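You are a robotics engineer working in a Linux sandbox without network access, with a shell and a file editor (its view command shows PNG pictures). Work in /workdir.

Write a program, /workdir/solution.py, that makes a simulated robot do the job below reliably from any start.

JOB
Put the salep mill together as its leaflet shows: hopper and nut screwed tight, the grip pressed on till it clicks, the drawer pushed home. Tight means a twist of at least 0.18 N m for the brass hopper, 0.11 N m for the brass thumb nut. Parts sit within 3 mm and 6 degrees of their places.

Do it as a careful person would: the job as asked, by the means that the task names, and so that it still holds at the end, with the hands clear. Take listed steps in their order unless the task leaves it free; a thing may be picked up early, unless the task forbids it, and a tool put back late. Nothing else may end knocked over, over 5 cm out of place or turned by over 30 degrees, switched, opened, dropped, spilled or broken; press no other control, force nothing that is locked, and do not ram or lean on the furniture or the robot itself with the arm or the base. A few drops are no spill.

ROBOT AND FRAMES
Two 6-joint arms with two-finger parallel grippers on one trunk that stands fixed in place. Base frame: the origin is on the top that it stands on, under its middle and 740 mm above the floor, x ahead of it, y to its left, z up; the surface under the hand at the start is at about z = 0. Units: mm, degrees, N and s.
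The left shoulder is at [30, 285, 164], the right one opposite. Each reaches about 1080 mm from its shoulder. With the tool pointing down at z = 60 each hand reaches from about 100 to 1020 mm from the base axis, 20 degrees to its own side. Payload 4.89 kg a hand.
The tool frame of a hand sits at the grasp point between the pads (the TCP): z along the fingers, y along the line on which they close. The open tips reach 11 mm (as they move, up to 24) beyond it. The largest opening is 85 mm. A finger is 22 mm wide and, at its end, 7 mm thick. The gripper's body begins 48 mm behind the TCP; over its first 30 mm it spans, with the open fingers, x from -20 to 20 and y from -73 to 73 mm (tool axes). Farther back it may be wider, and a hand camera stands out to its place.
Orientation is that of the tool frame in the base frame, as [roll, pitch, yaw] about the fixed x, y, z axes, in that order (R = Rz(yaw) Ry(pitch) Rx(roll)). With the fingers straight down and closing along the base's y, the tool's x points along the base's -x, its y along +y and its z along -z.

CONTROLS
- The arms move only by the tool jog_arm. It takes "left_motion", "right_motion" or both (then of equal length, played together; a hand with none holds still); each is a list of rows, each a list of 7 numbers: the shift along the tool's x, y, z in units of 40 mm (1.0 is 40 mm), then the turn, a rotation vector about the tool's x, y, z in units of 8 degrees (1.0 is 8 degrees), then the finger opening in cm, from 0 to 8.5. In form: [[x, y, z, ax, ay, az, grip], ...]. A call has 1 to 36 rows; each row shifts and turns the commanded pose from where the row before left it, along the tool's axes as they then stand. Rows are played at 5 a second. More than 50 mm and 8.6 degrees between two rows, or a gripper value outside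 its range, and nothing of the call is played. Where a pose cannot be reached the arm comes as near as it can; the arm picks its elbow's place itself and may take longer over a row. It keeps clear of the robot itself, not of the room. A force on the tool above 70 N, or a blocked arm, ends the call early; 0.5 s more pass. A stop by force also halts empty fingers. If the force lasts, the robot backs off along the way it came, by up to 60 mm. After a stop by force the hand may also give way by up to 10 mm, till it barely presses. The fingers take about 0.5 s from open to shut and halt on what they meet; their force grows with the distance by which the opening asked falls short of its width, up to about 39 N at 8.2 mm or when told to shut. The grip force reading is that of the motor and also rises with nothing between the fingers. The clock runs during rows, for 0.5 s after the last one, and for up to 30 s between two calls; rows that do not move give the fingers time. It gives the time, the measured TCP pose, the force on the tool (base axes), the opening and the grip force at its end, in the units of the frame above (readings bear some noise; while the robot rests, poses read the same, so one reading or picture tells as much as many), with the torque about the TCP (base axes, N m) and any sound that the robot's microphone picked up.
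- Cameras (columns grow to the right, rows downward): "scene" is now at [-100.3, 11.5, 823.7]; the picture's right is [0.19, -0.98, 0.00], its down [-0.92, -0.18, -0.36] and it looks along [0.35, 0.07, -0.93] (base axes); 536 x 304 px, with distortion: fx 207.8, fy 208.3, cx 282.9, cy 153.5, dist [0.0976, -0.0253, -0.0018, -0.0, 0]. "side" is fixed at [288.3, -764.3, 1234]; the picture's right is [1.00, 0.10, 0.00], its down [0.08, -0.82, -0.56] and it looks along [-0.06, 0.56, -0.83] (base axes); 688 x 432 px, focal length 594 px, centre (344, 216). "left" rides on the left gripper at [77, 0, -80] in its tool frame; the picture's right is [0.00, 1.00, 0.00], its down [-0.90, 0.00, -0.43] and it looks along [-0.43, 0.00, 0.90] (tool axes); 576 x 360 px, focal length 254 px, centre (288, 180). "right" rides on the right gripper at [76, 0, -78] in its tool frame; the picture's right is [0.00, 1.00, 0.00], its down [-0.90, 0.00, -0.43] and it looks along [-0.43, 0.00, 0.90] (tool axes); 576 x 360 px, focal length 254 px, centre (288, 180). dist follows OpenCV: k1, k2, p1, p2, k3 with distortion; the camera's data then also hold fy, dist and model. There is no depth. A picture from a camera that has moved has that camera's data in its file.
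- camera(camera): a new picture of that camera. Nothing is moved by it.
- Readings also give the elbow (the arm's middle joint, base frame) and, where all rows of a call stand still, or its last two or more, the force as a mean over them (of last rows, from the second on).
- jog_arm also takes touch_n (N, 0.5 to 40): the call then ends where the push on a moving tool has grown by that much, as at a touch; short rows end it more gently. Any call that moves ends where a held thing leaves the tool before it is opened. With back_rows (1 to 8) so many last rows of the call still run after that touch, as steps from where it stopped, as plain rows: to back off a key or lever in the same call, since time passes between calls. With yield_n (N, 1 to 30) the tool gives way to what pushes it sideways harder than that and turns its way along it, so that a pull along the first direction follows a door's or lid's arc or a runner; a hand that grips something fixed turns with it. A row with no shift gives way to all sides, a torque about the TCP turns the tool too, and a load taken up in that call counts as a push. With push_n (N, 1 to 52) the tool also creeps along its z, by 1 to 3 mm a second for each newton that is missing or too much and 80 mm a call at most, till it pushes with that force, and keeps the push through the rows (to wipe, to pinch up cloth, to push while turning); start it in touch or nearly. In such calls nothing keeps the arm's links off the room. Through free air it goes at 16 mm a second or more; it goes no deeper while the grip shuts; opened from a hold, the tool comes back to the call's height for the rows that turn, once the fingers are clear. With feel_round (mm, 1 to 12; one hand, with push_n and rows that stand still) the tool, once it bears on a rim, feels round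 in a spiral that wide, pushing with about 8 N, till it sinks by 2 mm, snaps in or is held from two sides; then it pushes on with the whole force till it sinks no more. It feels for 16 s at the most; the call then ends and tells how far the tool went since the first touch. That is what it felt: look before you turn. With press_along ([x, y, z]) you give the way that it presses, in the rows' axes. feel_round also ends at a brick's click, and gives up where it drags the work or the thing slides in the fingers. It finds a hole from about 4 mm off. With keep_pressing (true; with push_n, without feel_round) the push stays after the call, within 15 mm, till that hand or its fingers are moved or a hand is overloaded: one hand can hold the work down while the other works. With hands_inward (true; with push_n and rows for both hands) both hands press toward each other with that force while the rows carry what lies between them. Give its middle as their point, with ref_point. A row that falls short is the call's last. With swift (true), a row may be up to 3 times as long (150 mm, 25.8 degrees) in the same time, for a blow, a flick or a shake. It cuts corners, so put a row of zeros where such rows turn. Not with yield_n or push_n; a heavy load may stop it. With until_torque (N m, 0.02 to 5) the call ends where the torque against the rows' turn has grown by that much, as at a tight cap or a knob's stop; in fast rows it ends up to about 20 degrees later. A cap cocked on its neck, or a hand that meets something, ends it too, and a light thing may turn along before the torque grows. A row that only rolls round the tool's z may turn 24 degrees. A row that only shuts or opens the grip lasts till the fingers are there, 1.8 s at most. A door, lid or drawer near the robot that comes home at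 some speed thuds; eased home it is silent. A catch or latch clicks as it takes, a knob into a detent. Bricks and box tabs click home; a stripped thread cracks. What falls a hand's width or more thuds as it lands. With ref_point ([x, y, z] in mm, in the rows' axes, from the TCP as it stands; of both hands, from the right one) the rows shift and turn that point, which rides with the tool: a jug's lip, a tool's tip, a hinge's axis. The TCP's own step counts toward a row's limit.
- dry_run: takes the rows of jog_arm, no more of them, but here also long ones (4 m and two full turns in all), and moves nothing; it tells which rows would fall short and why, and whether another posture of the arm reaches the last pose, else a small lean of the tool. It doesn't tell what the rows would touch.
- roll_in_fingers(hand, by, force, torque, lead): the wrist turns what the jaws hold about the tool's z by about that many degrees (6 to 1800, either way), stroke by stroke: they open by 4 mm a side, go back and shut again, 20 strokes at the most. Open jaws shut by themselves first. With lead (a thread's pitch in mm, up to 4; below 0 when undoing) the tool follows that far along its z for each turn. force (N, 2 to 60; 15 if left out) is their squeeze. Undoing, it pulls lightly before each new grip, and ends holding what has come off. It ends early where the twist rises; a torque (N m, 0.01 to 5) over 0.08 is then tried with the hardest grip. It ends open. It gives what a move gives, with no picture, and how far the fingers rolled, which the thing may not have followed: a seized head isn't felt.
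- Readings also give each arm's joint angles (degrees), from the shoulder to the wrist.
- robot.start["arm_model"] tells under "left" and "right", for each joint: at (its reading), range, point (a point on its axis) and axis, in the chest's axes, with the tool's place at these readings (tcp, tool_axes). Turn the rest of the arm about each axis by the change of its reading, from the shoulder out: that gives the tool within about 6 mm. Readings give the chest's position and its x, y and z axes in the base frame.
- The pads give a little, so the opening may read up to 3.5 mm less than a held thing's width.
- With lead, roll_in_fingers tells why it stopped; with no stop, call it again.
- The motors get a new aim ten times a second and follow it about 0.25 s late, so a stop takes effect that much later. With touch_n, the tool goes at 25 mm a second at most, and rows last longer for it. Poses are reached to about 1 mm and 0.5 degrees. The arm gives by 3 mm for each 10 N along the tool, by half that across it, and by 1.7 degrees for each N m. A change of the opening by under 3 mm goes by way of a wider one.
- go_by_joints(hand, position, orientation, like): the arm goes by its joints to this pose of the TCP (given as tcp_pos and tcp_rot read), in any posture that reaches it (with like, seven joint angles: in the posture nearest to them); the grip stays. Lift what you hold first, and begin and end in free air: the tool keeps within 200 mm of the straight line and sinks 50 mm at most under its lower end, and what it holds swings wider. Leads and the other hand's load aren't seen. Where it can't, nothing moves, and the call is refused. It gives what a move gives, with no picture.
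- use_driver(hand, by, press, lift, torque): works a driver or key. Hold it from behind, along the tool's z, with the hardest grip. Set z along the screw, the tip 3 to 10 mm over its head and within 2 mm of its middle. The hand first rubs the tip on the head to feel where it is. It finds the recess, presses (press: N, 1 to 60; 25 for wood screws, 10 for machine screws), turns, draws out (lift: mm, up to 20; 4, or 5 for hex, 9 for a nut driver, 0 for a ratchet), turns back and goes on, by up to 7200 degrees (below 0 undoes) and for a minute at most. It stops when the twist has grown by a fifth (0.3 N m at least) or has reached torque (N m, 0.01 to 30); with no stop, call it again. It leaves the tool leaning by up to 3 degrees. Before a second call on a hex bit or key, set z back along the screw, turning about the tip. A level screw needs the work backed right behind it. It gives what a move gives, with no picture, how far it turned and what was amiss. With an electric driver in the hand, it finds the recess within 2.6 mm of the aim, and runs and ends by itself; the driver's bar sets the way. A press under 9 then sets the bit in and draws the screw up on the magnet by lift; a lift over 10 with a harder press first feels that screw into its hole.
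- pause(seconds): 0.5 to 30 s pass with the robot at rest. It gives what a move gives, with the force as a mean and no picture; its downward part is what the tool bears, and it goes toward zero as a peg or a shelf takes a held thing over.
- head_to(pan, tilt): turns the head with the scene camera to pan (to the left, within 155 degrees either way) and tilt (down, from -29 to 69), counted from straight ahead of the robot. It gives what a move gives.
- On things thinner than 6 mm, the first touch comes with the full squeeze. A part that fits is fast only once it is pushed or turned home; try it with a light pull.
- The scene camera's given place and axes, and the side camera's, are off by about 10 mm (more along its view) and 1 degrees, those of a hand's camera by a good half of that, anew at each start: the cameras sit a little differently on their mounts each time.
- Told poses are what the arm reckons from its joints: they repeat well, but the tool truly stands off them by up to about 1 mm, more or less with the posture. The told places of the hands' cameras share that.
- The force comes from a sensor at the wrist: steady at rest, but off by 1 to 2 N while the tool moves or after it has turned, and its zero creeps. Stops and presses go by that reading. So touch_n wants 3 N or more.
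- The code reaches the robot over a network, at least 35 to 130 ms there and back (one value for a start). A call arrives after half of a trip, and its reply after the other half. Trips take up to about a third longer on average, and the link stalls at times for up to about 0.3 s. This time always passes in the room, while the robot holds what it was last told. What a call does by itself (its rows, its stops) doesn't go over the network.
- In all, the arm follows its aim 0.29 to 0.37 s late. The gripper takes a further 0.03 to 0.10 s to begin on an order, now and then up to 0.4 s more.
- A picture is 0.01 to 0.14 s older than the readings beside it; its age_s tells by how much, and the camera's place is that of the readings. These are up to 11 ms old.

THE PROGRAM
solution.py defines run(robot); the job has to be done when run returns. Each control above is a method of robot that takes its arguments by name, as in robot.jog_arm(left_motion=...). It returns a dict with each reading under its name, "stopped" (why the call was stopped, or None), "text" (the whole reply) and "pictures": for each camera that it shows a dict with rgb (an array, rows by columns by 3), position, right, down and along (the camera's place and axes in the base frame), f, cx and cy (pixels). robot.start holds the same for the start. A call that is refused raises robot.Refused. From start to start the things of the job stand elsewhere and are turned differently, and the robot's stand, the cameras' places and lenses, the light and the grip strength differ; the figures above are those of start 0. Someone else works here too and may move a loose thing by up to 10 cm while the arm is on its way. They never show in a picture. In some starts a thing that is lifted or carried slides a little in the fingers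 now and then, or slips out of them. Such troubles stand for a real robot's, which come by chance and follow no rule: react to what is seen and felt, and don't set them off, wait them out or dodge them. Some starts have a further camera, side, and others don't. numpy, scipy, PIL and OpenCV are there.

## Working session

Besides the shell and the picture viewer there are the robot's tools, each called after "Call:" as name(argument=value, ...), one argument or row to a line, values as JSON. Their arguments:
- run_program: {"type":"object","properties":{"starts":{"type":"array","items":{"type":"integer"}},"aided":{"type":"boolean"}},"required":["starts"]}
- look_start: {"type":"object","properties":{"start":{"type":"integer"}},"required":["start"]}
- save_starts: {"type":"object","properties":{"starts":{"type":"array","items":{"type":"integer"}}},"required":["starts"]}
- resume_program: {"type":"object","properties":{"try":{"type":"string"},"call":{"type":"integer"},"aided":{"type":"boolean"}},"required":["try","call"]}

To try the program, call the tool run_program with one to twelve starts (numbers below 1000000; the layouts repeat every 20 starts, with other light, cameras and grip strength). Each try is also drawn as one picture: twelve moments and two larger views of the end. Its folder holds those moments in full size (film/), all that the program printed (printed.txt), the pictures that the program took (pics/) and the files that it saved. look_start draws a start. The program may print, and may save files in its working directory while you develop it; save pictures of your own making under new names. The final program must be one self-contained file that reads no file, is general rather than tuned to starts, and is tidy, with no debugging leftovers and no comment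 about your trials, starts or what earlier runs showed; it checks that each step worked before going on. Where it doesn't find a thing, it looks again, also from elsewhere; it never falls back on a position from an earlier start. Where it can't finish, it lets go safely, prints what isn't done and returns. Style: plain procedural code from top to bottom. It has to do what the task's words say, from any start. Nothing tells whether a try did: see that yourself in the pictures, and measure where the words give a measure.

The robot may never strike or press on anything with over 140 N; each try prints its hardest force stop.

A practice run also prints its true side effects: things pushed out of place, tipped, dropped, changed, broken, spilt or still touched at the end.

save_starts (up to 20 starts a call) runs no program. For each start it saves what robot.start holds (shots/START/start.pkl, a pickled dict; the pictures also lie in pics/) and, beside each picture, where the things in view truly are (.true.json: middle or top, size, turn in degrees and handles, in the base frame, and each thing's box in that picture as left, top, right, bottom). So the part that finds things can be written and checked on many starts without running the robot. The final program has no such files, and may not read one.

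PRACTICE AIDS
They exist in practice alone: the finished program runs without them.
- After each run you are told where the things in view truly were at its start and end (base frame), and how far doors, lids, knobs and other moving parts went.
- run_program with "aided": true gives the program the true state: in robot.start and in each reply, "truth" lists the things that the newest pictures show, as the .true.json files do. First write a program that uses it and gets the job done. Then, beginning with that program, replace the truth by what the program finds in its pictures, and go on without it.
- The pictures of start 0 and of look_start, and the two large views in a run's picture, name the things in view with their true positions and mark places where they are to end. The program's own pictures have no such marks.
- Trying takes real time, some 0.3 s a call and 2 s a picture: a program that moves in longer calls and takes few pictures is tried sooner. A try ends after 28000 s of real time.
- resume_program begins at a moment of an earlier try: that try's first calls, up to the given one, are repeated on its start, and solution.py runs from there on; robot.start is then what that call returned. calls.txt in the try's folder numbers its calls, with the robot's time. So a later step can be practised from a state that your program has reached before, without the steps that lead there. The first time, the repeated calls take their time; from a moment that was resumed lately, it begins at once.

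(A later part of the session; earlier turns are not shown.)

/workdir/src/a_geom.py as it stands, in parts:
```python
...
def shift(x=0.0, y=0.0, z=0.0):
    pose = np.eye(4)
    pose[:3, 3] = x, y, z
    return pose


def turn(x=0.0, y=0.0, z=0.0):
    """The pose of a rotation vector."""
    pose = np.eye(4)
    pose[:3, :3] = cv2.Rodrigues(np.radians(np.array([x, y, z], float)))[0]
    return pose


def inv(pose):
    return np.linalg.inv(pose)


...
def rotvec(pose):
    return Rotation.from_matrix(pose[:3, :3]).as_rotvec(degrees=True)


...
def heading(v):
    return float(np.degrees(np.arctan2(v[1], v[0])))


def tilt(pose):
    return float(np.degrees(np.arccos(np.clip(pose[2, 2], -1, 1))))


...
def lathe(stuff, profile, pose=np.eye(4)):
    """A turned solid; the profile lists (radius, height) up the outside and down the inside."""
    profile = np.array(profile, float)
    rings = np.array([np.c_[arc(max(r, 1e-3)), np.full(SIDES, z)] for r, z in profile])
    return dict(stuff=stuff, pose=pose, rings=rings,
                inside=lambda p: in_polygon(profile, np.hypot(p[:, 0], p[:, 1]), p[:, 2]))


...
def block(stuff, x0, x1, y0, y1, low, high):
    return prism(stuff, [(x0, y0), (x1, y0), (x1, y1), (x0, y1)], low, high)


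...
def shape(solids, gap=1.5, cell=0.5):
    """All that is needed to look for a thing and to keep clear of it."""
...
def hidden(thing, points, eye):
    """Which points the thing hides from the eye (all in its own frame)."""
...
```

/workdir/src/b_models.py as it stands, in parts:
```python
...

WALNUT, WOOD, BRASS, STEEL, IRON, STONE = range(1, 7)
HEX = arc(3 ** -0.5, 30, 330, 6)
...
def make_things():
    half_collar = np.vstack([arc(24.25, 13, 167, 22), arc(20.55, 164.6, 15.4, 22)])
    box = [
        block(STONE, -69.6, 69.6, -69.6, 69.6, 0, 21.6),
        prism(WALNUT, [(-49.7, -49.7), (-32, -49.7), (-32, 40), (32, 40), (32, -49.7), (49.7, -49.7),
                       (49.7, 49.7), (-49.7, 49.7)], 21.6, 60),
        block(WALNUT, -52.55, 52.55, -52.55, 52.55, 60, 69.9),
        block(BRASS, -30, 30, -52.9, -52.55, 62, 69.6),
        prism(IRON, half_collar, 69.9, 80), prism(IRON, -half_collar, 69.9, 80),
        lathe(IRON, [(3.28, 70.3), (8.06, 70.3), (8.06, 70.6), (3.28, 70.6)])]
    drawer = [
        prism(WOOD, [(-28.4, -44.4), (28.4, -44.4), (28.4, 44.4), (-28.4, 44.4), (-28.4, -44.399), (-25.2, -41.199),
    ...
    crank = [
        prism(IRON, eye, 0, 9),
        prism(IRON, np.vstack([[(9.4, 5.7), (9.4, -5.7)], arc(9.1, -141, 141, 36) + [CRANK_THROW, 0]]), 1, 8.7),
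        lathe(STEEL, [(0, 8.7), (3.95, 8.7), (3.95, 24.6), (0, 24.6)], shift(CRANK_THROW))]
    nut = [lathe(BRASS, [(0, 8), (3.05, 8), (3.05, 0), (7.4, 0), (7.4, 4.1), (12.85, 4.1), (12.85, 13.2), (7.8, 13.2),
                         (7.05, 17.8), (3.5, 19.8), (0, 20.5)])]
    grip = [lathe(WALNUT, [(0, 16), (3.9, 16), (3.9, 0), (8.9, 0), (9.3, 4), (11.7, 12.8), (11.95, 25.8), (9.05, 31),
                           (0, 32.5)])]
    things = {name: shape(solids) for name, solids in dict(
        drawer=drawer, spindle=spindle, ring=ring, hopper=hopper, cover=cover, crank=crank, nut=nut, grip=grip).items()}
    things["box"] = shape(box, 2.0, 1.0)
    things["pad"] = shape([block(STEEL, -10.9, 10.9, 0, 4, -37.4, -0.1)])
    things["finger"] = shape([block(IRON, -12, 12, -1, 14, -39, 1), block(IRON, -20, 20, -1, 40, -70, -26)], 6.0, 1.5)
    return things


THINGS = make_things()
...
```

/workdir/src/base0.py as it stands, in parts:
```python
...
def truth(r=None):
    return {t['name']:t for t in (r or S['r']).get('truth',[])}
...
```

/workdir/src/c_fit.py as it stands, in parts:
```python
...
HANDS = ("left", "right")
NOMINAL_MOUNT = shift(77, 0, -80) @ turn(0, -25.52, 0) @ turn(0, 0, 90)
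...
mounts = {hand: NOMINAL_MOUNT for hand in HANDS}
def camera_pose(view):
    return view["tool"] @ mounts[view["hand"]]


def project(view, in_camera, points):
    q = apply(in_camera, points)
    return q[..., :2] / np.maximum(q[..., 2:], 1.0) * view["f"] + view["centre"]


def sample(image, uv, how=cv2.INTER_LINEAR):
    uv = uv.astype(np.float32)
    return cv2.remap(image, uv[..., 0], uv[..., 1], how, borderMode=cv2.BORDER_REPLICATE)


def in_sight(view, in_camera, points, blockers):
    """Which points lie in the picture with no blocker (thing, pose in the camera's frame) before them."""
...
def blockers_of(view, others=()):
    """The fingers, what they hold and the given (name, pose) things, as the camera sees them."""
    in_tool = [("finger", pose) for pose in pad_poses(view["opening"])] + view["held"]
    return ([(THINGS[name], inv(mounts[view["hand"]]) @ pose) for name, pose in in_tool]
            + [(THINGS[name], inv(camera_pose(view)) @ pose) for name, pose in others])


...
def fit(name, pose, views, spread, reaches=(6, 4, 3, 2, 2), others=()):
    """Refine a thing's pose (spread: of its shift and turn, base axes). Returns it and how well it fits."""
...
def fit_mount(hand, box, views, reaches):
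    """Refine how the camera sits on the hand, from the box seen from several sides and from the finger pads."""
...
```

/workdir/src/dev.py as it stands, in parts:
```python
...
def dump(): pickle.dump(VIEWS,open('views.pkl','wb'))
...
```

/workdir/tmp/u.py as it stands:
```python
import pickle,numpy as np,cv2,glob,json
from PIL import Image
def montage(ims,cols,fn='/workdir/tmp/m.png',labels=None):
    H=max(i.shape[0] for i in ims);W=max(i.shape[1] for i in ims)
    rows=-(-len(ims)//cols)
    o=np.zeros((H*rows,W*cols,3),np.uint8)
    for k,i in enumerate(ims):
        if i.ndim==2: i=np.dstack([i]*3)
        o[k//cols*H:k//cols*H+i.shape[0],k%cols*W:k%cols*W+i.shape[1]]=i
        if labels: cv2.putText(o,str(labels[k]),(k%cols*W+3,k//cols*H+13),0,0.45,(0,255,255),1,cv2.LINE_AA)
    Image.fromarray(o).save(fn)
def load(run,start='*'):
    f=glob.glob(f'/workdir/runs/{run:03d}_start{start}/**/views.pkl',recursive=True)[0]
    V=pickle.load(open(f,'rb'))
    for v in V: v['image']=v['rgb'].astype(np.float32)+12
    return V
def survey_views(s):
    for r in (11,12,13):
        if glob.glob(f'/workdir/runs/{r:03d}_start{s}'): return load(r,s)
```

```bash
cd /workdir && tail -16 runs/013_start17/log.txt | cut -c1-250; python3 -c "
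import sys;sys.path.insert(0,'tmp')
from u import *
V=survey_views(17)
print([(v['call'],v['truth']['mill box']['centre'][:2],v['truth']['mill box']['yaw']) for v in V[15:]])
O=[v for v in V if 'other' in v]
montage([cv2.resize(v['rgb'][0:280,150:430],None,fx=2,fy=2,interpolation=cv2.INTER_CUBIC) for v in O]+[V[-2]['rgb']],3)"
```

```text
56 jog_arm {'left_motion': 15} 113.2 [330.1, 480.3, 329.4] [180.0, 0.0, 179.9] [0.7, 0.5, 0.4] [-0.06, 0.09, 0.01] 85.1 0.1 
57 camera {'camera': 'right'} None       
58 jog_arm {'right_motion': 22} 118.9 [305.0, -9.1, 150.5] [-179.9, 0.1, -132.2] [-1.9, -0.4, 3.7] [-0.03, -0.32, 0.1] 65.1 0.1 
59 camera {'camera': 'right'} None       
60 jog_arm {'right_motion': 6} 121.0 [305.3, -9.3, 93.5] [179.9, 0.0, -132.1] [-1.4, -0.6, 2.4] [-0.01, -0.24, 0.1] 65.1 0.0 
61 jog_arm {'right_motion': 3} 122.8 [305.2, -9.2, 93.7] [-179.9, 0.1, -132.1] [-1.9, -0.7, 2.4] [0.0, -0.31, 0.09] 0.0 22.7 
62 jog_arm {'right_motion': 9} 125.3 [305.2, -8.9, 138.9] [-179.9, 0.1, -132.1] [-2.1, 0.2, 2.0] [-0.11, -0.35, 0.09] 0.0 22.2 
63 camera {'camera': 'right'} None       
# [-2.1  0.2  2. ] true box [235.0, 8.0, 40.0] yaw -136.0 tilt 0 z [0.0, 80.0]
64 jog_arm {'right_motion': 14} 129.0 [305.2, -9.0, 138.5] [179.9, -0.1, 138.2] [1.9, 1.2, -2.7] [-0.09, 0.3, -0.08] 0.0 22.9 
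65 jog_arm {'right_motion': 16, 'touch_n': 8} 133.2 [305.4, -8.9, 94.0] [179.9, -0.1, 138.3] [0.9, 0.2, 1.2] [0.01, 0.06, 0.0] 0.0 22.5 ["stopped in row 16 (right hand): the force on the tool changed by as much as was asked; the commanded pose now li
# stopped in row 16 (right hand): the force on the tool changed by as much as was asked; the commanded pose now lies on the row's line, as far along as the tool got
66 jog_arm {'right_motion': 3} 134.9 [305.3, -8.9, 93.9] [179.9, -0.2, 138.3] [0.3, 0.0, 0.5] [0.01, 0.02, 0.0] 65.5 0.0 
67 jog_arm {'right_motion': 3} 136.3 [305.4, -9.1, 193.7] [179.8, -0.2, 138.3] [0.4, 0.2, 0.6] [-0.03, 0.04, 0.01] 65.5 0.2 
68 camera {'camera': 'right'} None       
# true box [235.0, 8.0, 40.0] yaw -136.0 tilt 0 z [0.0, 80.0]
[(35, [305.0, -9.0], -132.0), (42, [305.0, -9.0], -132.0), (45, [305.0, -9.0], -132.0), (48, [305.0, -9.0], -132.0), (51, [305.0, -9.0], -132.0), (54, [305.0, -9.0], -132.0), (57, [305.0, -9.0], -132.0), (59, [305.0, -9.0], -132.0), (63, [235.0, 8.0], -136.0), (68, [235.0, 8.0], -136.0)]
```

View /workdir/tmp/m.png

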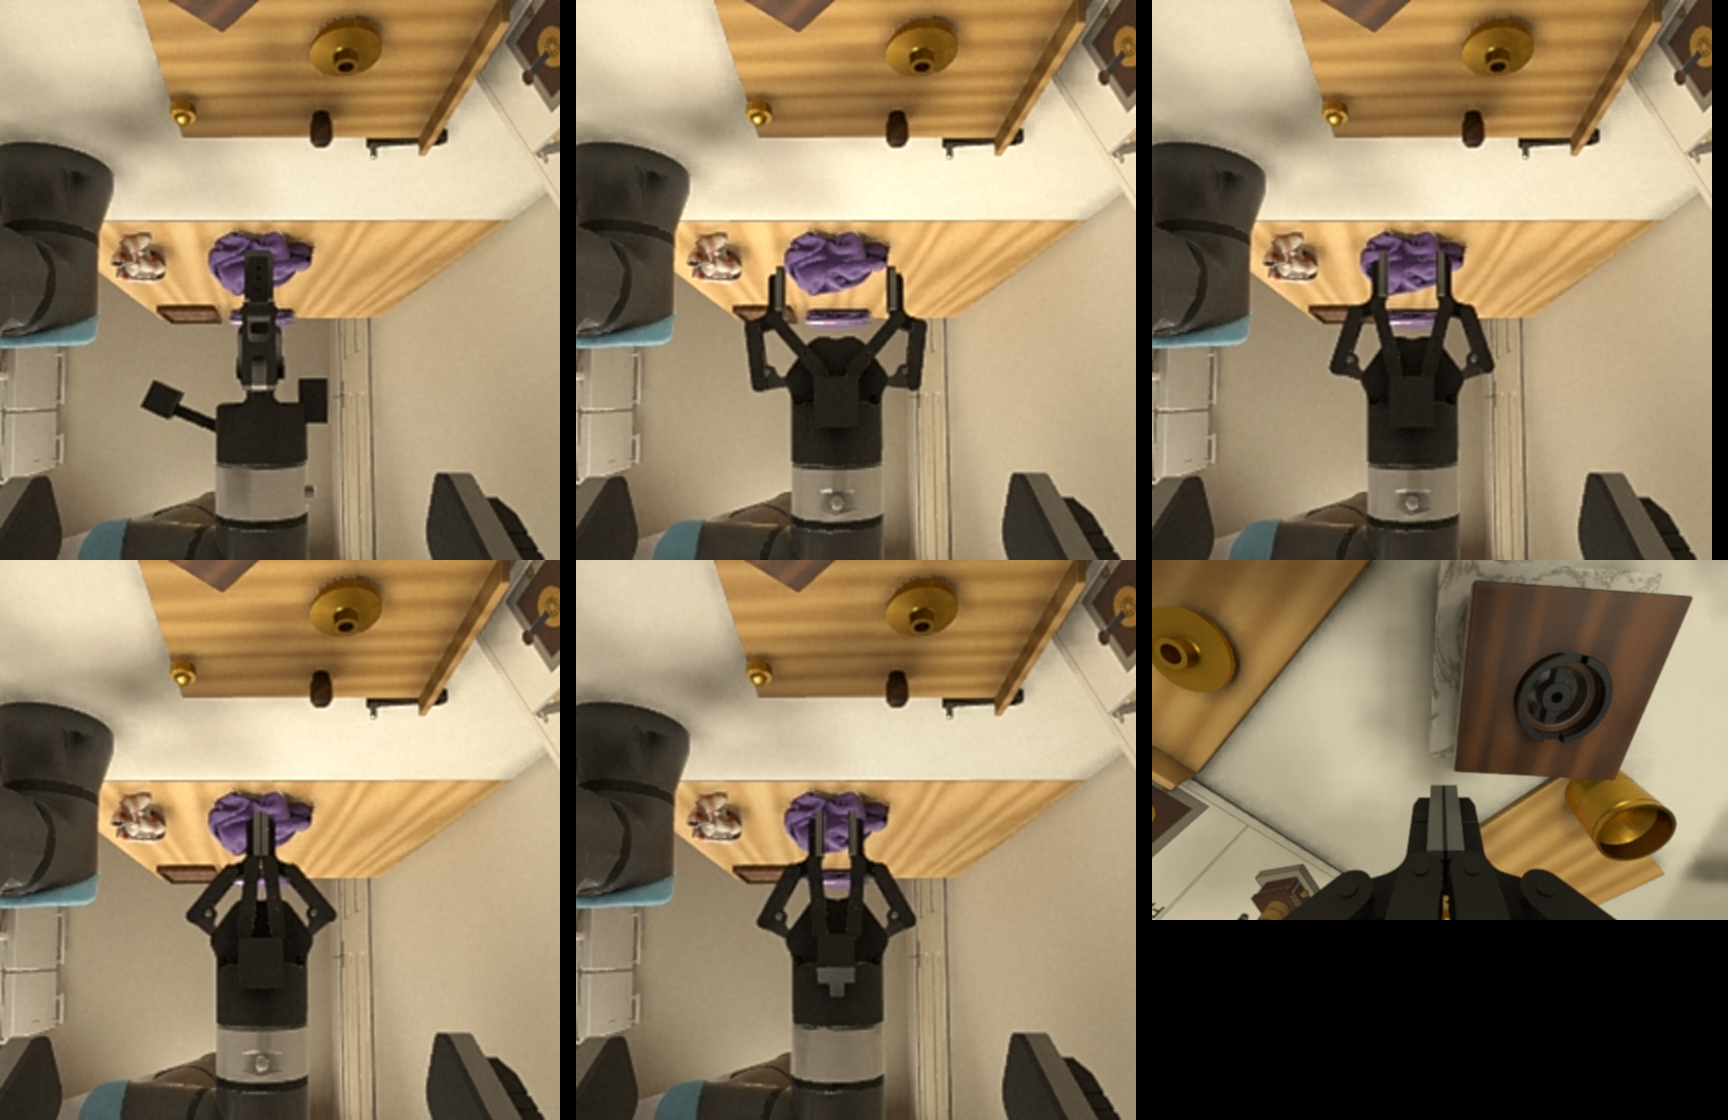

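```bash
cd /workdir && cat > tmp/lib.py <<'E'
import sys,os;sys.path.insert(0,'/workdir/tmp')
from u import *
for f in sorted(glob.glob('/workdir/src/[a-k]_*.py')): exec(compile(open(f).read(),f,'exec'))
NAMES={'box':'mill box','spindle':'burr spindle','ring':'ring burr','hopper':'brass hopper','cover':'hopper cover','nut':'brass thumb nut','grip':'wooden grip','crank':'mill crank','drawer':'powder drawer','leaflet':'mill leaflet','left board':'burr board','right board':'crank board'}
CENTRE={'box':(0,0,40),'spindle':(0,0,53),'ring':(0,0,10),'hopper':(0,0,27.5),'cover':(0,0,11),'nut':(0,0,10.25),'grip':(0,0,16.25),'crank':(35,0,12.5),'drawer':(0,-9,17),'leaflet':(0,0,133),'left board':(0,0,16),'right board':(0,0,16)}
def tp(truth,n):
    t=truth[NAMES[n]]
    return shift(*t['centre'])@turn(0,0,t['yaw']+(90 if n=='leaflet' or 'board' in n else 0))@shift(*-np.array(CENTRE[n],float))
def brief(T): return f'{np.round(T[:3,3],1).tolist()} yaw {heading(T[:3,0]):.1f} tilt {tilt(T):.1f}'
def rectify(v,P,u0,u1,w0,w1,k=2,grid=20):
    U,W=np.meshgrid(np.arange(u0,u1,1/k),np.arange(w0,w1,1/k))
    im=np.ascontiguousarray(sample(v['rgb'],project(v,inv(camera_pose(v))@P,np.dstack([U,W,0*U])),cv2.INTER_CUBIC))
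    if grid:
      for a in range(int(np.ceil(u0/grid))*grid,u1,grid):
        for b in range(int(np.ceil(w0/grid))*grid,w1,grid): cv2.drawMarker(im,(int((a-u0)*k),int((b-w0)*k)),(255,0,0) if a and b else (0,255,255),cv2.MARKER_CROSS,4)
    return im
E
cat > tmp/v2.py <<'E'
exec(open('/workdir/tmp/lib.py').read())
mounts['left']=NOMINAL_MOUNT@shift(5.29,-2.7,-.24)@turn(-.06,1.04,.2)
O=[v for v in survey_views(17) if 'other' in v]
ims=[]
for i,v in enumerate(O[:4]):
    v['rgb']=(255*(v['rgb']/255)**.6).astype(np.uint8)
    P=v['other'][0]@(turn(90,0,0) if i==0 else turn(0,0,90)@turn(90,0,0))
    ims.append(rectify(v,P,-90,110,-200,40))
montage(ims,4)
E
python3 tmp/v2.py
```

```text
(no output)
```

View /workdir/tmp/m.png

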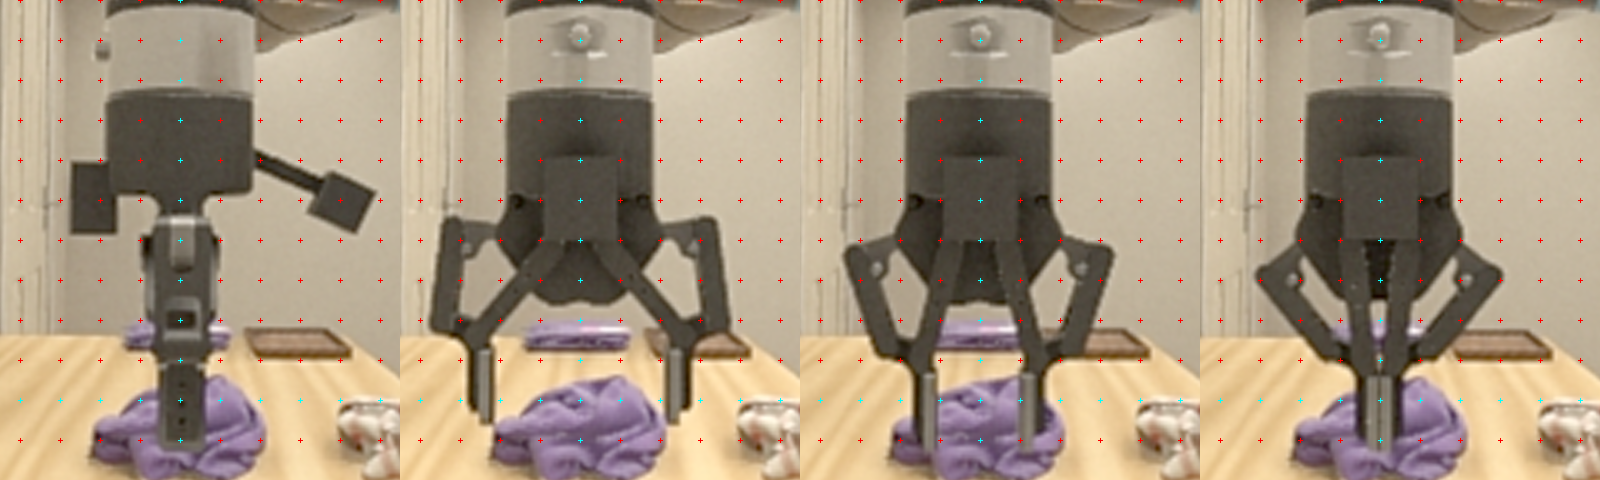

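```bash
cd /workdir && cat > tmp/cal.py <<'E'
exec(open('/workdir/tmp/lib.py').read())
import time
out={}
for s in range(20):
    V=survey_views(s)[:16];t=time.time();line=''
    for h in HANDS:
        mounts[h]=NOMINAL_MOUNT
        W=[v for v in V if v['hand']==h];b=tp(W[-1]['truth'],'box')
        b,sc=fit_mount(h,b,W[1:],(24,16,12,8,6,4))
        b,sc=fit_mount(h,b,W[1:],(8,6,4,3,2,2))
        m=inv(NOMINAL_MOUNT)@mounts[h]
        line+=f"{h} {m[:3,3].round(1)} {rotvec(m).round(1)} {sc[2:].round(1)} {(b-tp(W[-1]['truth'],'box'))[:3,3].round(1)} | "
    out[s]=dict(mounts);print(s,line,round(time.time()-t))
pickle.dump(out,open('/workdir/tmp/mounts.pkl','wb'))
E
python3 tmp/cal.py
cat > tmp/v3.py <<'E'
exec(open('/workdir/tmp/lib.py').read())
M=pickle.load(open('/workdir/tmp/mounts.pkl','rb'))
ims=[]
for s,i in((6,4),(6,12),(13,4),(13,12)):
    V=survey_views(s);mounts.update(M[s]);T=V[-1]['truth']
    P=tp(T,'leaflet')@shift(-96)@turn(0,0,90)@turn(-58,0,0)
    ims.append(rectify(V[i],P,-230,230,-340,20,1.5,20)[:,::-1])
print(T['mill leaflet'],T['burr board'],T['crank board'])
montage(ims,2)
E
python3 tmp/v3.py
```

```text
0 left [-4.3  2.4 10.1] [ 0.7  0.1 -0.3] [0.7 0.7 0.8 0.7 0.8] [-0.2 -0.5  1.3] | right [  3.9  -6.3 -15.2] [ 0.1  0.1 -0.3] [0.7 0.7 0.4 0.6 0.6] [-0.7 -0.8  1.7] |  3
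1 left [-0.9  0.   5.9] [0.3 0.3 0.1] [0.6 0.7 0.7 0.7 0.6] [ 0.1 -0.2 -0.9] | right [-3.6 -0.8 -5.9] [-0.  -0.5 -0.2] [0.5 0.5 0.6 0.8 0.6] [-1.  -0.8  0.3] |  3
2 left [ 1.3  0.9 -6. ] [0.4 0.6 0.4] [0.7 0.7 0.7 0.7 0.7] [ 0.1  0.2 -0.6] | right [4.7 0.4 1.5] [ 0.2  0.4 -0.3] [0.7 0.6 0.7 0.7 0.7] [ 1.1  0.4 -0.4] |  2
3 left [-0.7 -2.4  0.4] [ 0.3 -0.2 -0.3] [0.7 0.7 0.7 0.7 0.7] [-0.1  0.6 -0.5] | right [ 1.3  3.  -3.4] [ 0.2 -0.8 -0.5] [0.6 0.5 0.6 0.7 0.6] [ 0.9 -0.1 -0.6] |  3
4 left [ 2.7 -0.5  2.2] [ 0.2 -0.1  0.3] [0.7 0.8 0.8 0.8 0.7] [-0.2  0.3 -0.5] | right [-2.4 -1.5  2.3] [-0.2 -1.3  0.4] [0.7 0.5 0.4 0.5 0.4] [0.4 2.6 3.2] |  3
5 left [-2.  -2.2 -5.3] [-0.1  0.2 -0.1] [0.6 0.6 0.6 0.7 0.5] [-0.  -0.1 -1.5] | right [ 3.7 -0.8 -4.6] [ 0.   0.8 -0.2] [0.6 0.6 0.3 0.7 0.5] [ 0.7 -0.6 -2.1] |  2
6 left [-2.2  5.  10.7] [-0.5 -0.5 -0.2] [0.6 0.5 0.6 0.6 0.6] [ 0.1  0.1 -0.6] | right [ 1.8 -2.9 -6.2] [ 0.7 -0.2  0.4] [0.7 0.6 0.7 0.8 0.7] [0.  0.3 0.1] |  2
7 left [ 4.7 -0.3 -9.5] [ 0.3  0.8 -0. ] [0.7 0.6 0.6 0.7 0.6] [ 0.7 -0.2 -0.1] | right [1.3 3.7 1. ] [-0.   0.   0.3] [0.6 0.6 0.6 0.6 0.6] [ 0.4 -0.8 -1.2] |  2
8 left [ 1.5  7.1 -9.2] [ 0.4  0.  -0.6] [0.7 0.7 0.8 0.8 0.7] [ 0.1 -0.2  0. ] | right [ 3.  -2.   4.9] [-0.5  0.5 -0.2] [0.7 0.7 0.8 0.8 0.8] [0.2 0.3 1.7] |  2
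9 left [-0.   0.2  1.4] [ 0.7 -0.4 -0.5] [0.6 0.6 0.6 0.6 0.5] [ 0.3 -0.9  4.3] | right [ 1.9  1.  -6.2] [ 0.5 -0.4  0.1] [0.7 0.6 0.7 0.7 0.7] [ 0.3 -0.8 -0.8] |  2
10 left [-3.7  6.5 -7.5] [-0.1 -0.1 -0.9] [0.6 0.6 0.7 0.7 0.6] [-0.5  0.1 -1.6] | right [ 1.4 -5.1 -3.6] [ 0.  -0.4  0.2] [0.5 0.5 0.6 0.6 0.5] [-0.4  0.3 -0.9] |  3
11 left [ 0.6 -0.9 -1.4] [-0.   0.2  0.1] [0.5 0.5 0.6 0.6 0.5] [ 0.3 -0.2 -1.2] | right [ 3.9  1.6 -2.6] [ 0.  -0.1  0.8] [0.7 0.6 0.7 0.8 0.7] [ 0.2 -0.  -0.3] |  2
12 left [-0.6 -1.2 -7. ] [ 0.1 -0.2 -0.2] [0.6 0.5 0.6 0.7 0.6] [-0.2 -0.3 -0.9] | right [3.8 0.8 7.6] [-1.3  0.2 -0.2] [0.8 0.6 0.4 0.8 0.6] [ 0.1 -0.5  0.2] |  2
13 left [0.8 3.5 6.8] [0.1 0.7 0.3] [0.7 0.4 0.7 0.8 0.7] [-0.3 -0.1 -0.2] | right [-6.3  0.6  1.4] [ 0.1  0.4 -0.3] [0.7 0.7 0.7 0.8 0.7] [0.1 0.1 4.2] |  2
14 left [ 0.4  4.6 10.8] [ 0.2 -0.4 -0. ] [0.7 0.6 0.8 0.7 0.6] [0.3 0.1 7. ] | right [-5.1  1.  -5. ] [ 0.4 -0.2  0.2] [0.6 0.6 0.6 0.6 0.6] [ 0.6  0.2 -3.2] |  3
15 left [-0.8 -4.2  2.9] [-0.1  0.   0.1] [0.6 0.5 0.6 0.6 0.6] [-0.6 -0.5 -0.3] | right [ 2.3 -6.7 -0.2] [-0.4 -0.   0.4] [0.6 0.5 0.7 0.7 0.6] [-0.2  0.2 -0.6] |  3
16 left [-1.4 -3.8  6.2] [-0.1 -0.1 -0.5] [0.6 0.6 0.6 0.6 0.5] [ 0.5 -0.1 -0.3] | right [-0.1 -0.7  8.6] [-0.3 -0.2  0.1] [0.6 0.5 0.7 0.7 0.7] [ 0.5 -0.1 -0.5] |  3
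17 left [ 3.5 -3.2 -1.3] [-0.2  1.2  0.4] [0.7 0.7 0.5 0.6 0.4] [-0.4 -0.2 -0.8] | right [-1.6  1.1  5. ] [0.4 0.1 0.4] [0.6 0.5 0.6 0.6 0.5] [-0.  -0.1  6.5] |  3
18 left [ 3.1 -0.9  4.5] [ 0.   0.2 -0.4] [0.7 0.7 0.7 0.8 0.7] [0.2 0.2 3.6] | right [-0.  -0.3  1.2] [0.3 0.2 0.7] [0.7 0.7 0.7 0.8 0.7] [ 0.3  0.  -0.8] |  3
19 left [  0.7   0.8 -10.6] [-0.5  0.  -0.6] [0.7 0.6 0.6 0.6 0.6] [ 0.2  0.2 -0.8] | right [ 0.1 -2.2 -0.2] [-0.1  0.   0.1] [0.6 0.7 0.8 0.8 0.7] [ 0.6  0.3 -0.1] |  3
{'name': 'mill leaflet', 'centre': [520.0, -7.0, 133.0], 'size': [420.0, 193.0, 265.0], 'yaw': -90.0, 'tilt': 0, 'foot_top_z': [0.0, 265.0]} {'name': 'burr board', 'centre': [278.0, 208.0, 16.0], 'size': [200.0, 270.0, 32.0], 'yaw': -90.0, 'tilt': 0, 'foot_top_z': [0.0, 32.0]} {'name': 'crank board', 'centre': [263.0, -218.0, 16.0], 'size': [200.0, 270.0, 32.0], 'yaw': -84.0, 'tilt': 0, 'foot_top_z': [0.0, 32.0]}
```

View /workdir/tmp/m.png

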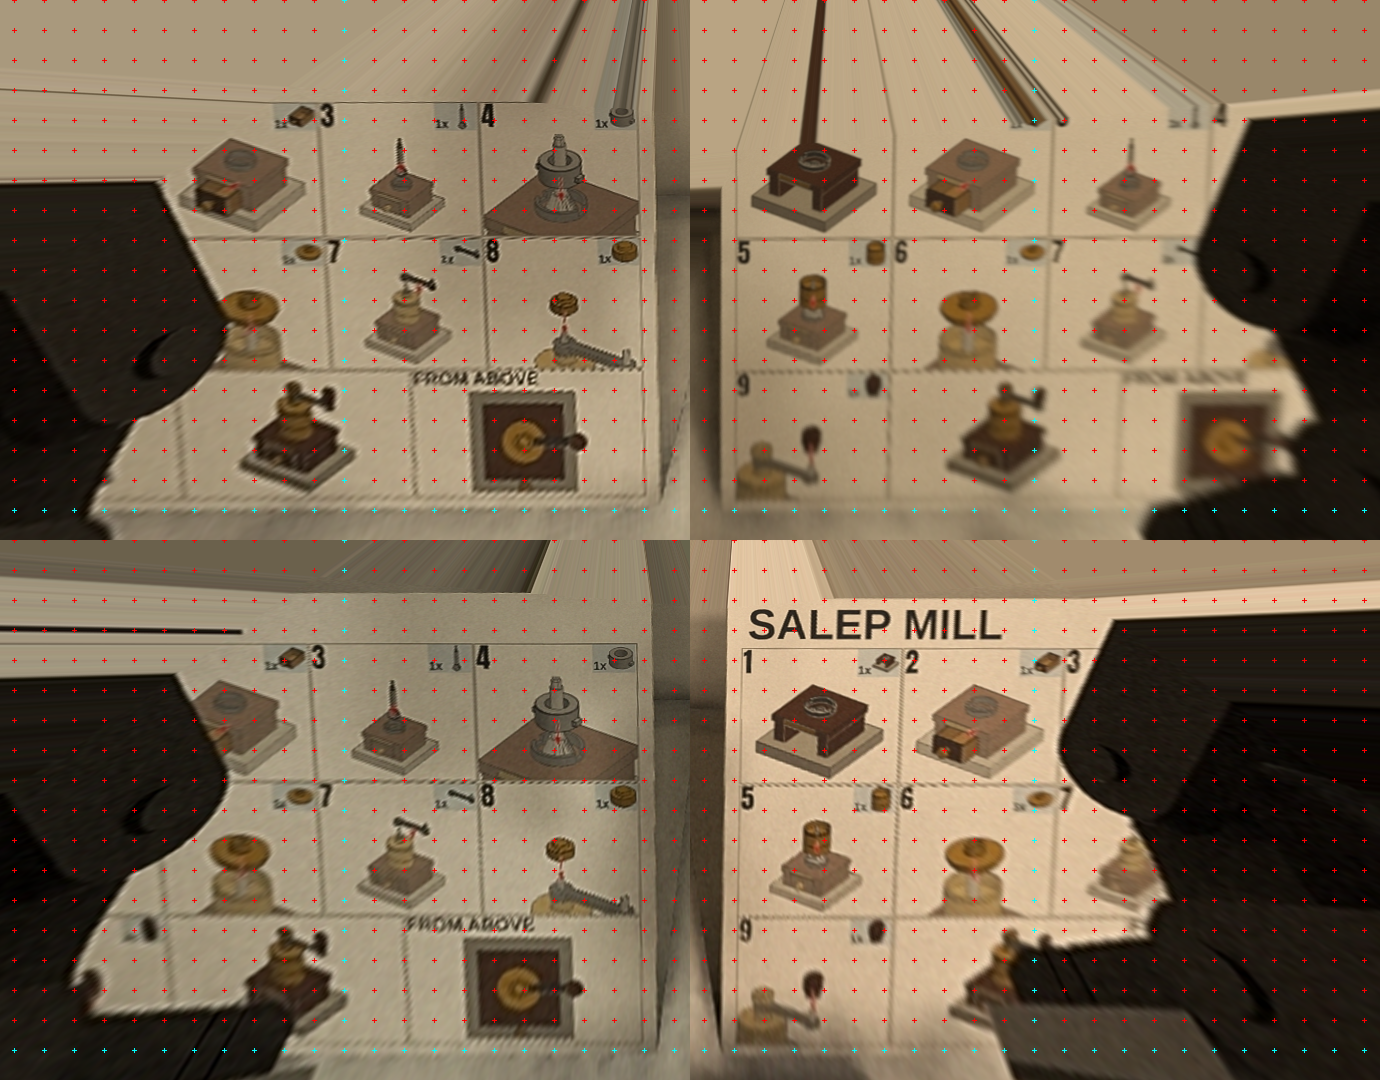

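```bash
cd /workdir && cat > tmp/v3.py <<'E'
exec(open('/workdir/tmp/lib.py').read())
M=pickle.load(open('/workdir/tmp/mounts.pkl','rb'))
ims=[]
for s,i,n in((8,12,'left board'),(8,10,'left board'),(2,9,'left board'),(8,4,'right board')):
    V=survey_views(s);mounts.update(M[s]);T=V[-1]['truth']
    P=tp(T,n);v=V[i]
    im=rectify(v,P@shift(0,0,10),20,170,-115,115,2.5,10);ims.append(im);print((inv(P)@camera_pose(v))[:3,3].round())
montage(ims,4)
# post
E
python3 tmp/v3.py
```

```text
[ 70.  12. 401.]
[-183.   43.  370.]
[ -0. -75. 366.]
[ 82. -52. 385.]
```

View /workdir/tmp/m.png

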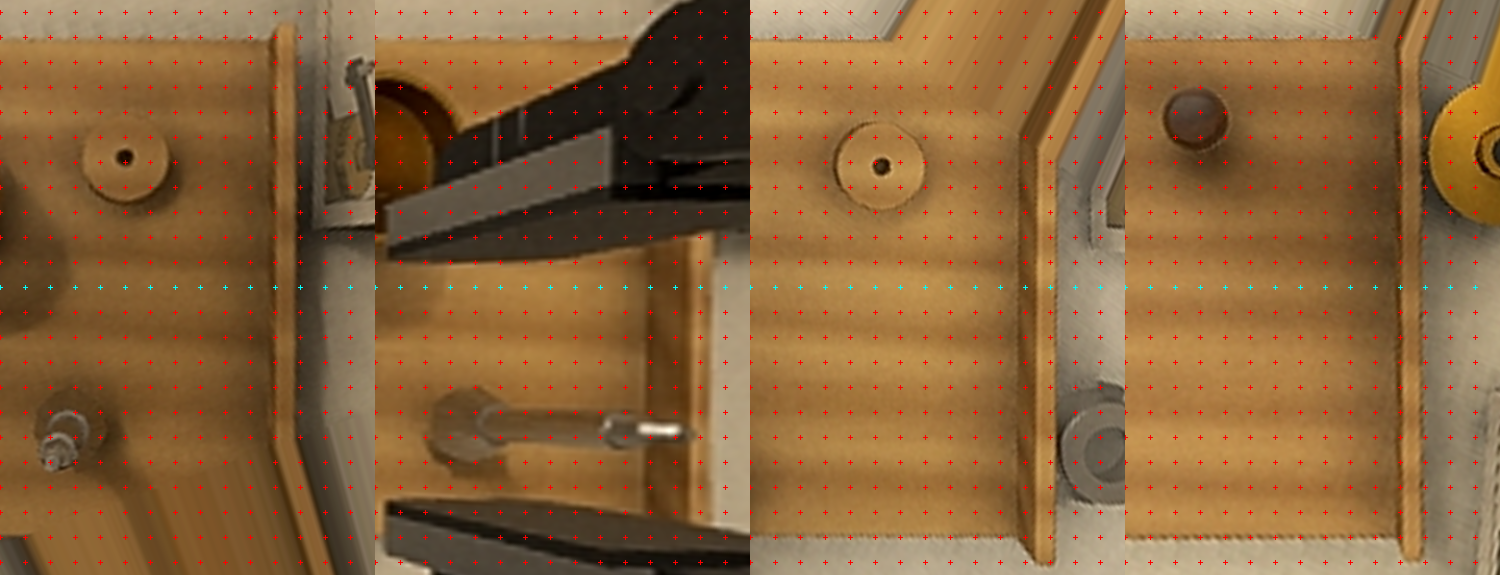

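```bash
cd /workdir && python3 - <<'E'
s=open('src/b_models.py').read()
s=s.replace("WALNUT, WOOD, BRASS, STEEL, IRON, STONE = range(1, 7)","WALNUT, WOOD, BRASS, STEEL, IRON, PALE = range(1, 7)").replace("block(STONE","block(PALE")
s=s.replace("""    things = {name""","""    board = [block(WOOD, -135, 127, -100, 100, 0, 10), block(WOOD, 127, 135, -100, 100, 0, 32)]
    puck = [lathe(WOOD, [(3, 10), (16.5, 10), (16.5, 22), (3, 22)], shift(70, -50))]
    panels = ([(x, x + 100, y, y + 88) for x in (-200, -100, 0, 100) for y in (99, 187)]
              + [(-200, -100, 11, 99), (-100, 50, 11, 99), (50, 200, 11, 99)])
    sheet = ([block(PALE, -210, 210, 0, 320, -12, -0.2), block(WALNUT, 93, 147, 21, 75, -4, 0.2)]
             + [block(PALE, *panel, -0.2, 0) for panel in panels])
    leaflet = [dict(solid, pose=shift(-96, 0, 2) @ turn(0, 0, -90) @ turn(55, 0, 0)) for solid in sheet]
    things = {name""")
s=s.replace("""    things["pad"]""","""    things["left board"], things["right board"] = shape(board + puck, 3.0, 1.0), shape(board, 3.0, 1.0)
    things["leaflet"] = shape(leaflet, 8.0, 2.5)
    things["pad"]""")
open('src/b_models.py','w').write(s)
E
cat > tmp/col.py <<'E'
exec(open('/workdir/tmp/lib.py').read())
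M=pickle.load(open('/workdir/tmp/mounts.pkl','rb'))
from collections import defaultdict
D=defaultdict(list)
for s in range(20):
    V=survey_views(s)[:16];mounts.update(M[s]);T=V[-1]['truth']
    if s<6:
        P,sc=fit('leaflet',tp(T,'leaflet'),V,[10,10,10,3,3,3],(8,6,4,3,2));d=inv(tp(T,'leaflet'))@P;print(s,d[:3,3].round(1),rotvec(d).round(1),sc)
    for v in V:
        im=cv2.blur(v['image'],(3,3));px=im[::4,::4].reshape(-1,3);white=np.median(px[px[:,2]>=np.percentile(px[:,2],80)],axis=0)
        L=np.log(im/white);F=np.dstack([L[...,1],L[...,0]-L[...,2],L[...,0]-L[...,1]]).astype(np.float32)
        for n in NAMES:
            if T[NAMES[n]]['tilt']>2: continue
            th=THINGS[n];C=inv(camera_pose(v))@tp(T,n);k=np.random.permutation(len(th['skin']))[:100];p=th['skin'][k]
            ok=in_sight(v,C,p,blockers_of(v))&~hidden(th,p,inv(C)[:3,3])
            if ok.sum()<15: continue
            f=sample(F,project(v,C,p[ok])[None])[0]
            for m in set(th['stuff'][k][ok]): D[n,int(m)].append(f[th['stuff'][k][ok]==m])
for k,x in sorted(D.items(),key=lambda k:k[0][1]):
    x=np.vstack(x);print(k,*[np.percentile(x[:,i],[5,25,50,75,95]).round(2).tolist() for i in range(3)])
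E
time python3 tmp/col.py
```

```text
0 [-0.7 -1.4  8.3] [-0.2 -4.7 -0. ] 0.45579028544884526
1 [0.7 1.3 6.7] [ 0.  -5.8  0.1] 0.40917302765886265
2 [0.1 0.  7.2] [ 0.  -5.7  0.3] 0.5860040395187536
3 [ 0.6 -0.   5.8] [ 0.1 -3.8  0.1] 0.39825245662799585
4 [-1.1  1.8  4.2] [ 0.4 -0.6  0.5] 0.3293912137565717
5 [-1.5  0.2  6. ] [ 0.1 -4.6  0.3] 0.38451146460037816
('grip', 1) [-1.65, -1.28, -1.05, -0.8, -0.43] [0.06, 0.19, 0.42, 0.61, 0.82] [0.03, 0.11, 0.22, 0.27, 0.35]
('box', 1) [-1.58, -1.23, -1.04, -0.85, -0.58] [0.04, 0.16, 0.26, 0.37, 0.52] [0.04, 0.12, 0.17, 0.23, 0.29]
('leaflet', 1) [-1.42, -1.35, -1.25, -0.87, -0.66] [0.14, 0.27, 0.35, 0.63, 0.88] [0.09, 0.15, 0.23, 0.24, 0.26]
('right board', 2) [-0.95, -0.59, -0.45, -0.35, -0.22] [0.25, 0.52, 0.57, 0.62, 0.74] [0.1, 0.18, 0.2, 0.22, 0.25]
('left board', 2) [-1.1, -0.69, -0.51, -0.37, -0.23] [0.26, 0.52, 0.58, 0.63, 0.76] [0.1, 0.18, 0.2, 0.22, 0.27]
('drawer', 2) [-1.45, -1.08, -0.86, -0.68, -0.44] [0.3, 0.46, 0.55, 0.64, 0.77] [0.13, 0.19, 0.21, 0.24, 0.29]
('cover', 3) [-1.34, -0.91, -0.74, -0.48, 0.04] [0.44, 0.93, 1.15, 1.28, 1.41] [0.07, 0.21, 0.25, 0.27, 0.37]
('nut', 3) [-1.15, -0.91, -0.73, -0.51, -0.14] [0.23, 0.63, 0.97, 1.23, 1.49] [0.06, 0.16, 0.24, 0.28, 0.36]
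('hopper', 3) [-1.7, -1.22, -0.89, -0.64, -0.33] [0.23, 0.74, 1.09, 1.35, 1.72] [0.08, 0.21, 0.28, 0.38, 0.47]
('drawer', 3) [-1.83, -1.26, -0.94, -0.64, -0.4] [0.3, 0.61, 0.82, 1.06, 1.34] [0.11, 0.19, 0.25, 0.33, 0.39]
('crank', 4) [-1.45, -1.13, -0.89, -0.56, -0.17] [-0.07, -0.02, 0.01, 0.09, 0.36] [-0.02, -0.0, 0.01, 0.05, 0.15]
('ring', 4) [-1.2, -0.89, -0.71, -0.49, -0.04] [-0.08, 0.02, 0.08, 0.37, 0.61] [-0.02, 0.01, 0.04, 0.14, 0.21]
('spindle', 4) [-0.92, -0.72, -0.57, -0.41, -0.22] [-0.0, 0.03, 0.11, 0.36, 0.56] [-0.0, 0.01, 0.05, 0.14, 0.2]
('box', 5) [-2.24, -1.77, -1.5, -1.23, -0.93] [-0.11, -0.03, 0.07, 0.21, 0.39] [-0.02, 0.02, 0.08, 0.15, 0.26]
('crank', 5) [-1.61, -1.32, -1.09, -0.81, -0.46] [-0.09, -0.03, 0.01, 0.2, 0.48] [-0.02, -0.01, 0.01, 0.1, 0.19]
('box', 6) [-0.99, -0.61, -0.41, -0.25, -0.08] [-0.02, 0.01, 0.03, 0.05, 0.12] [-0.0, 0.01, 0.01, 0.02, 0.06]
('leaflet', 6) [-0.95, -0.46, -0.16, -0.05, 0.03] [0.0, 0.01, 0.03, 0.07, 0.33] [-0.0, 0.01, 0.01, 0.03, 0.16]
real	0m8.544s
user	0m9.382s
sys	0m0.456s
```

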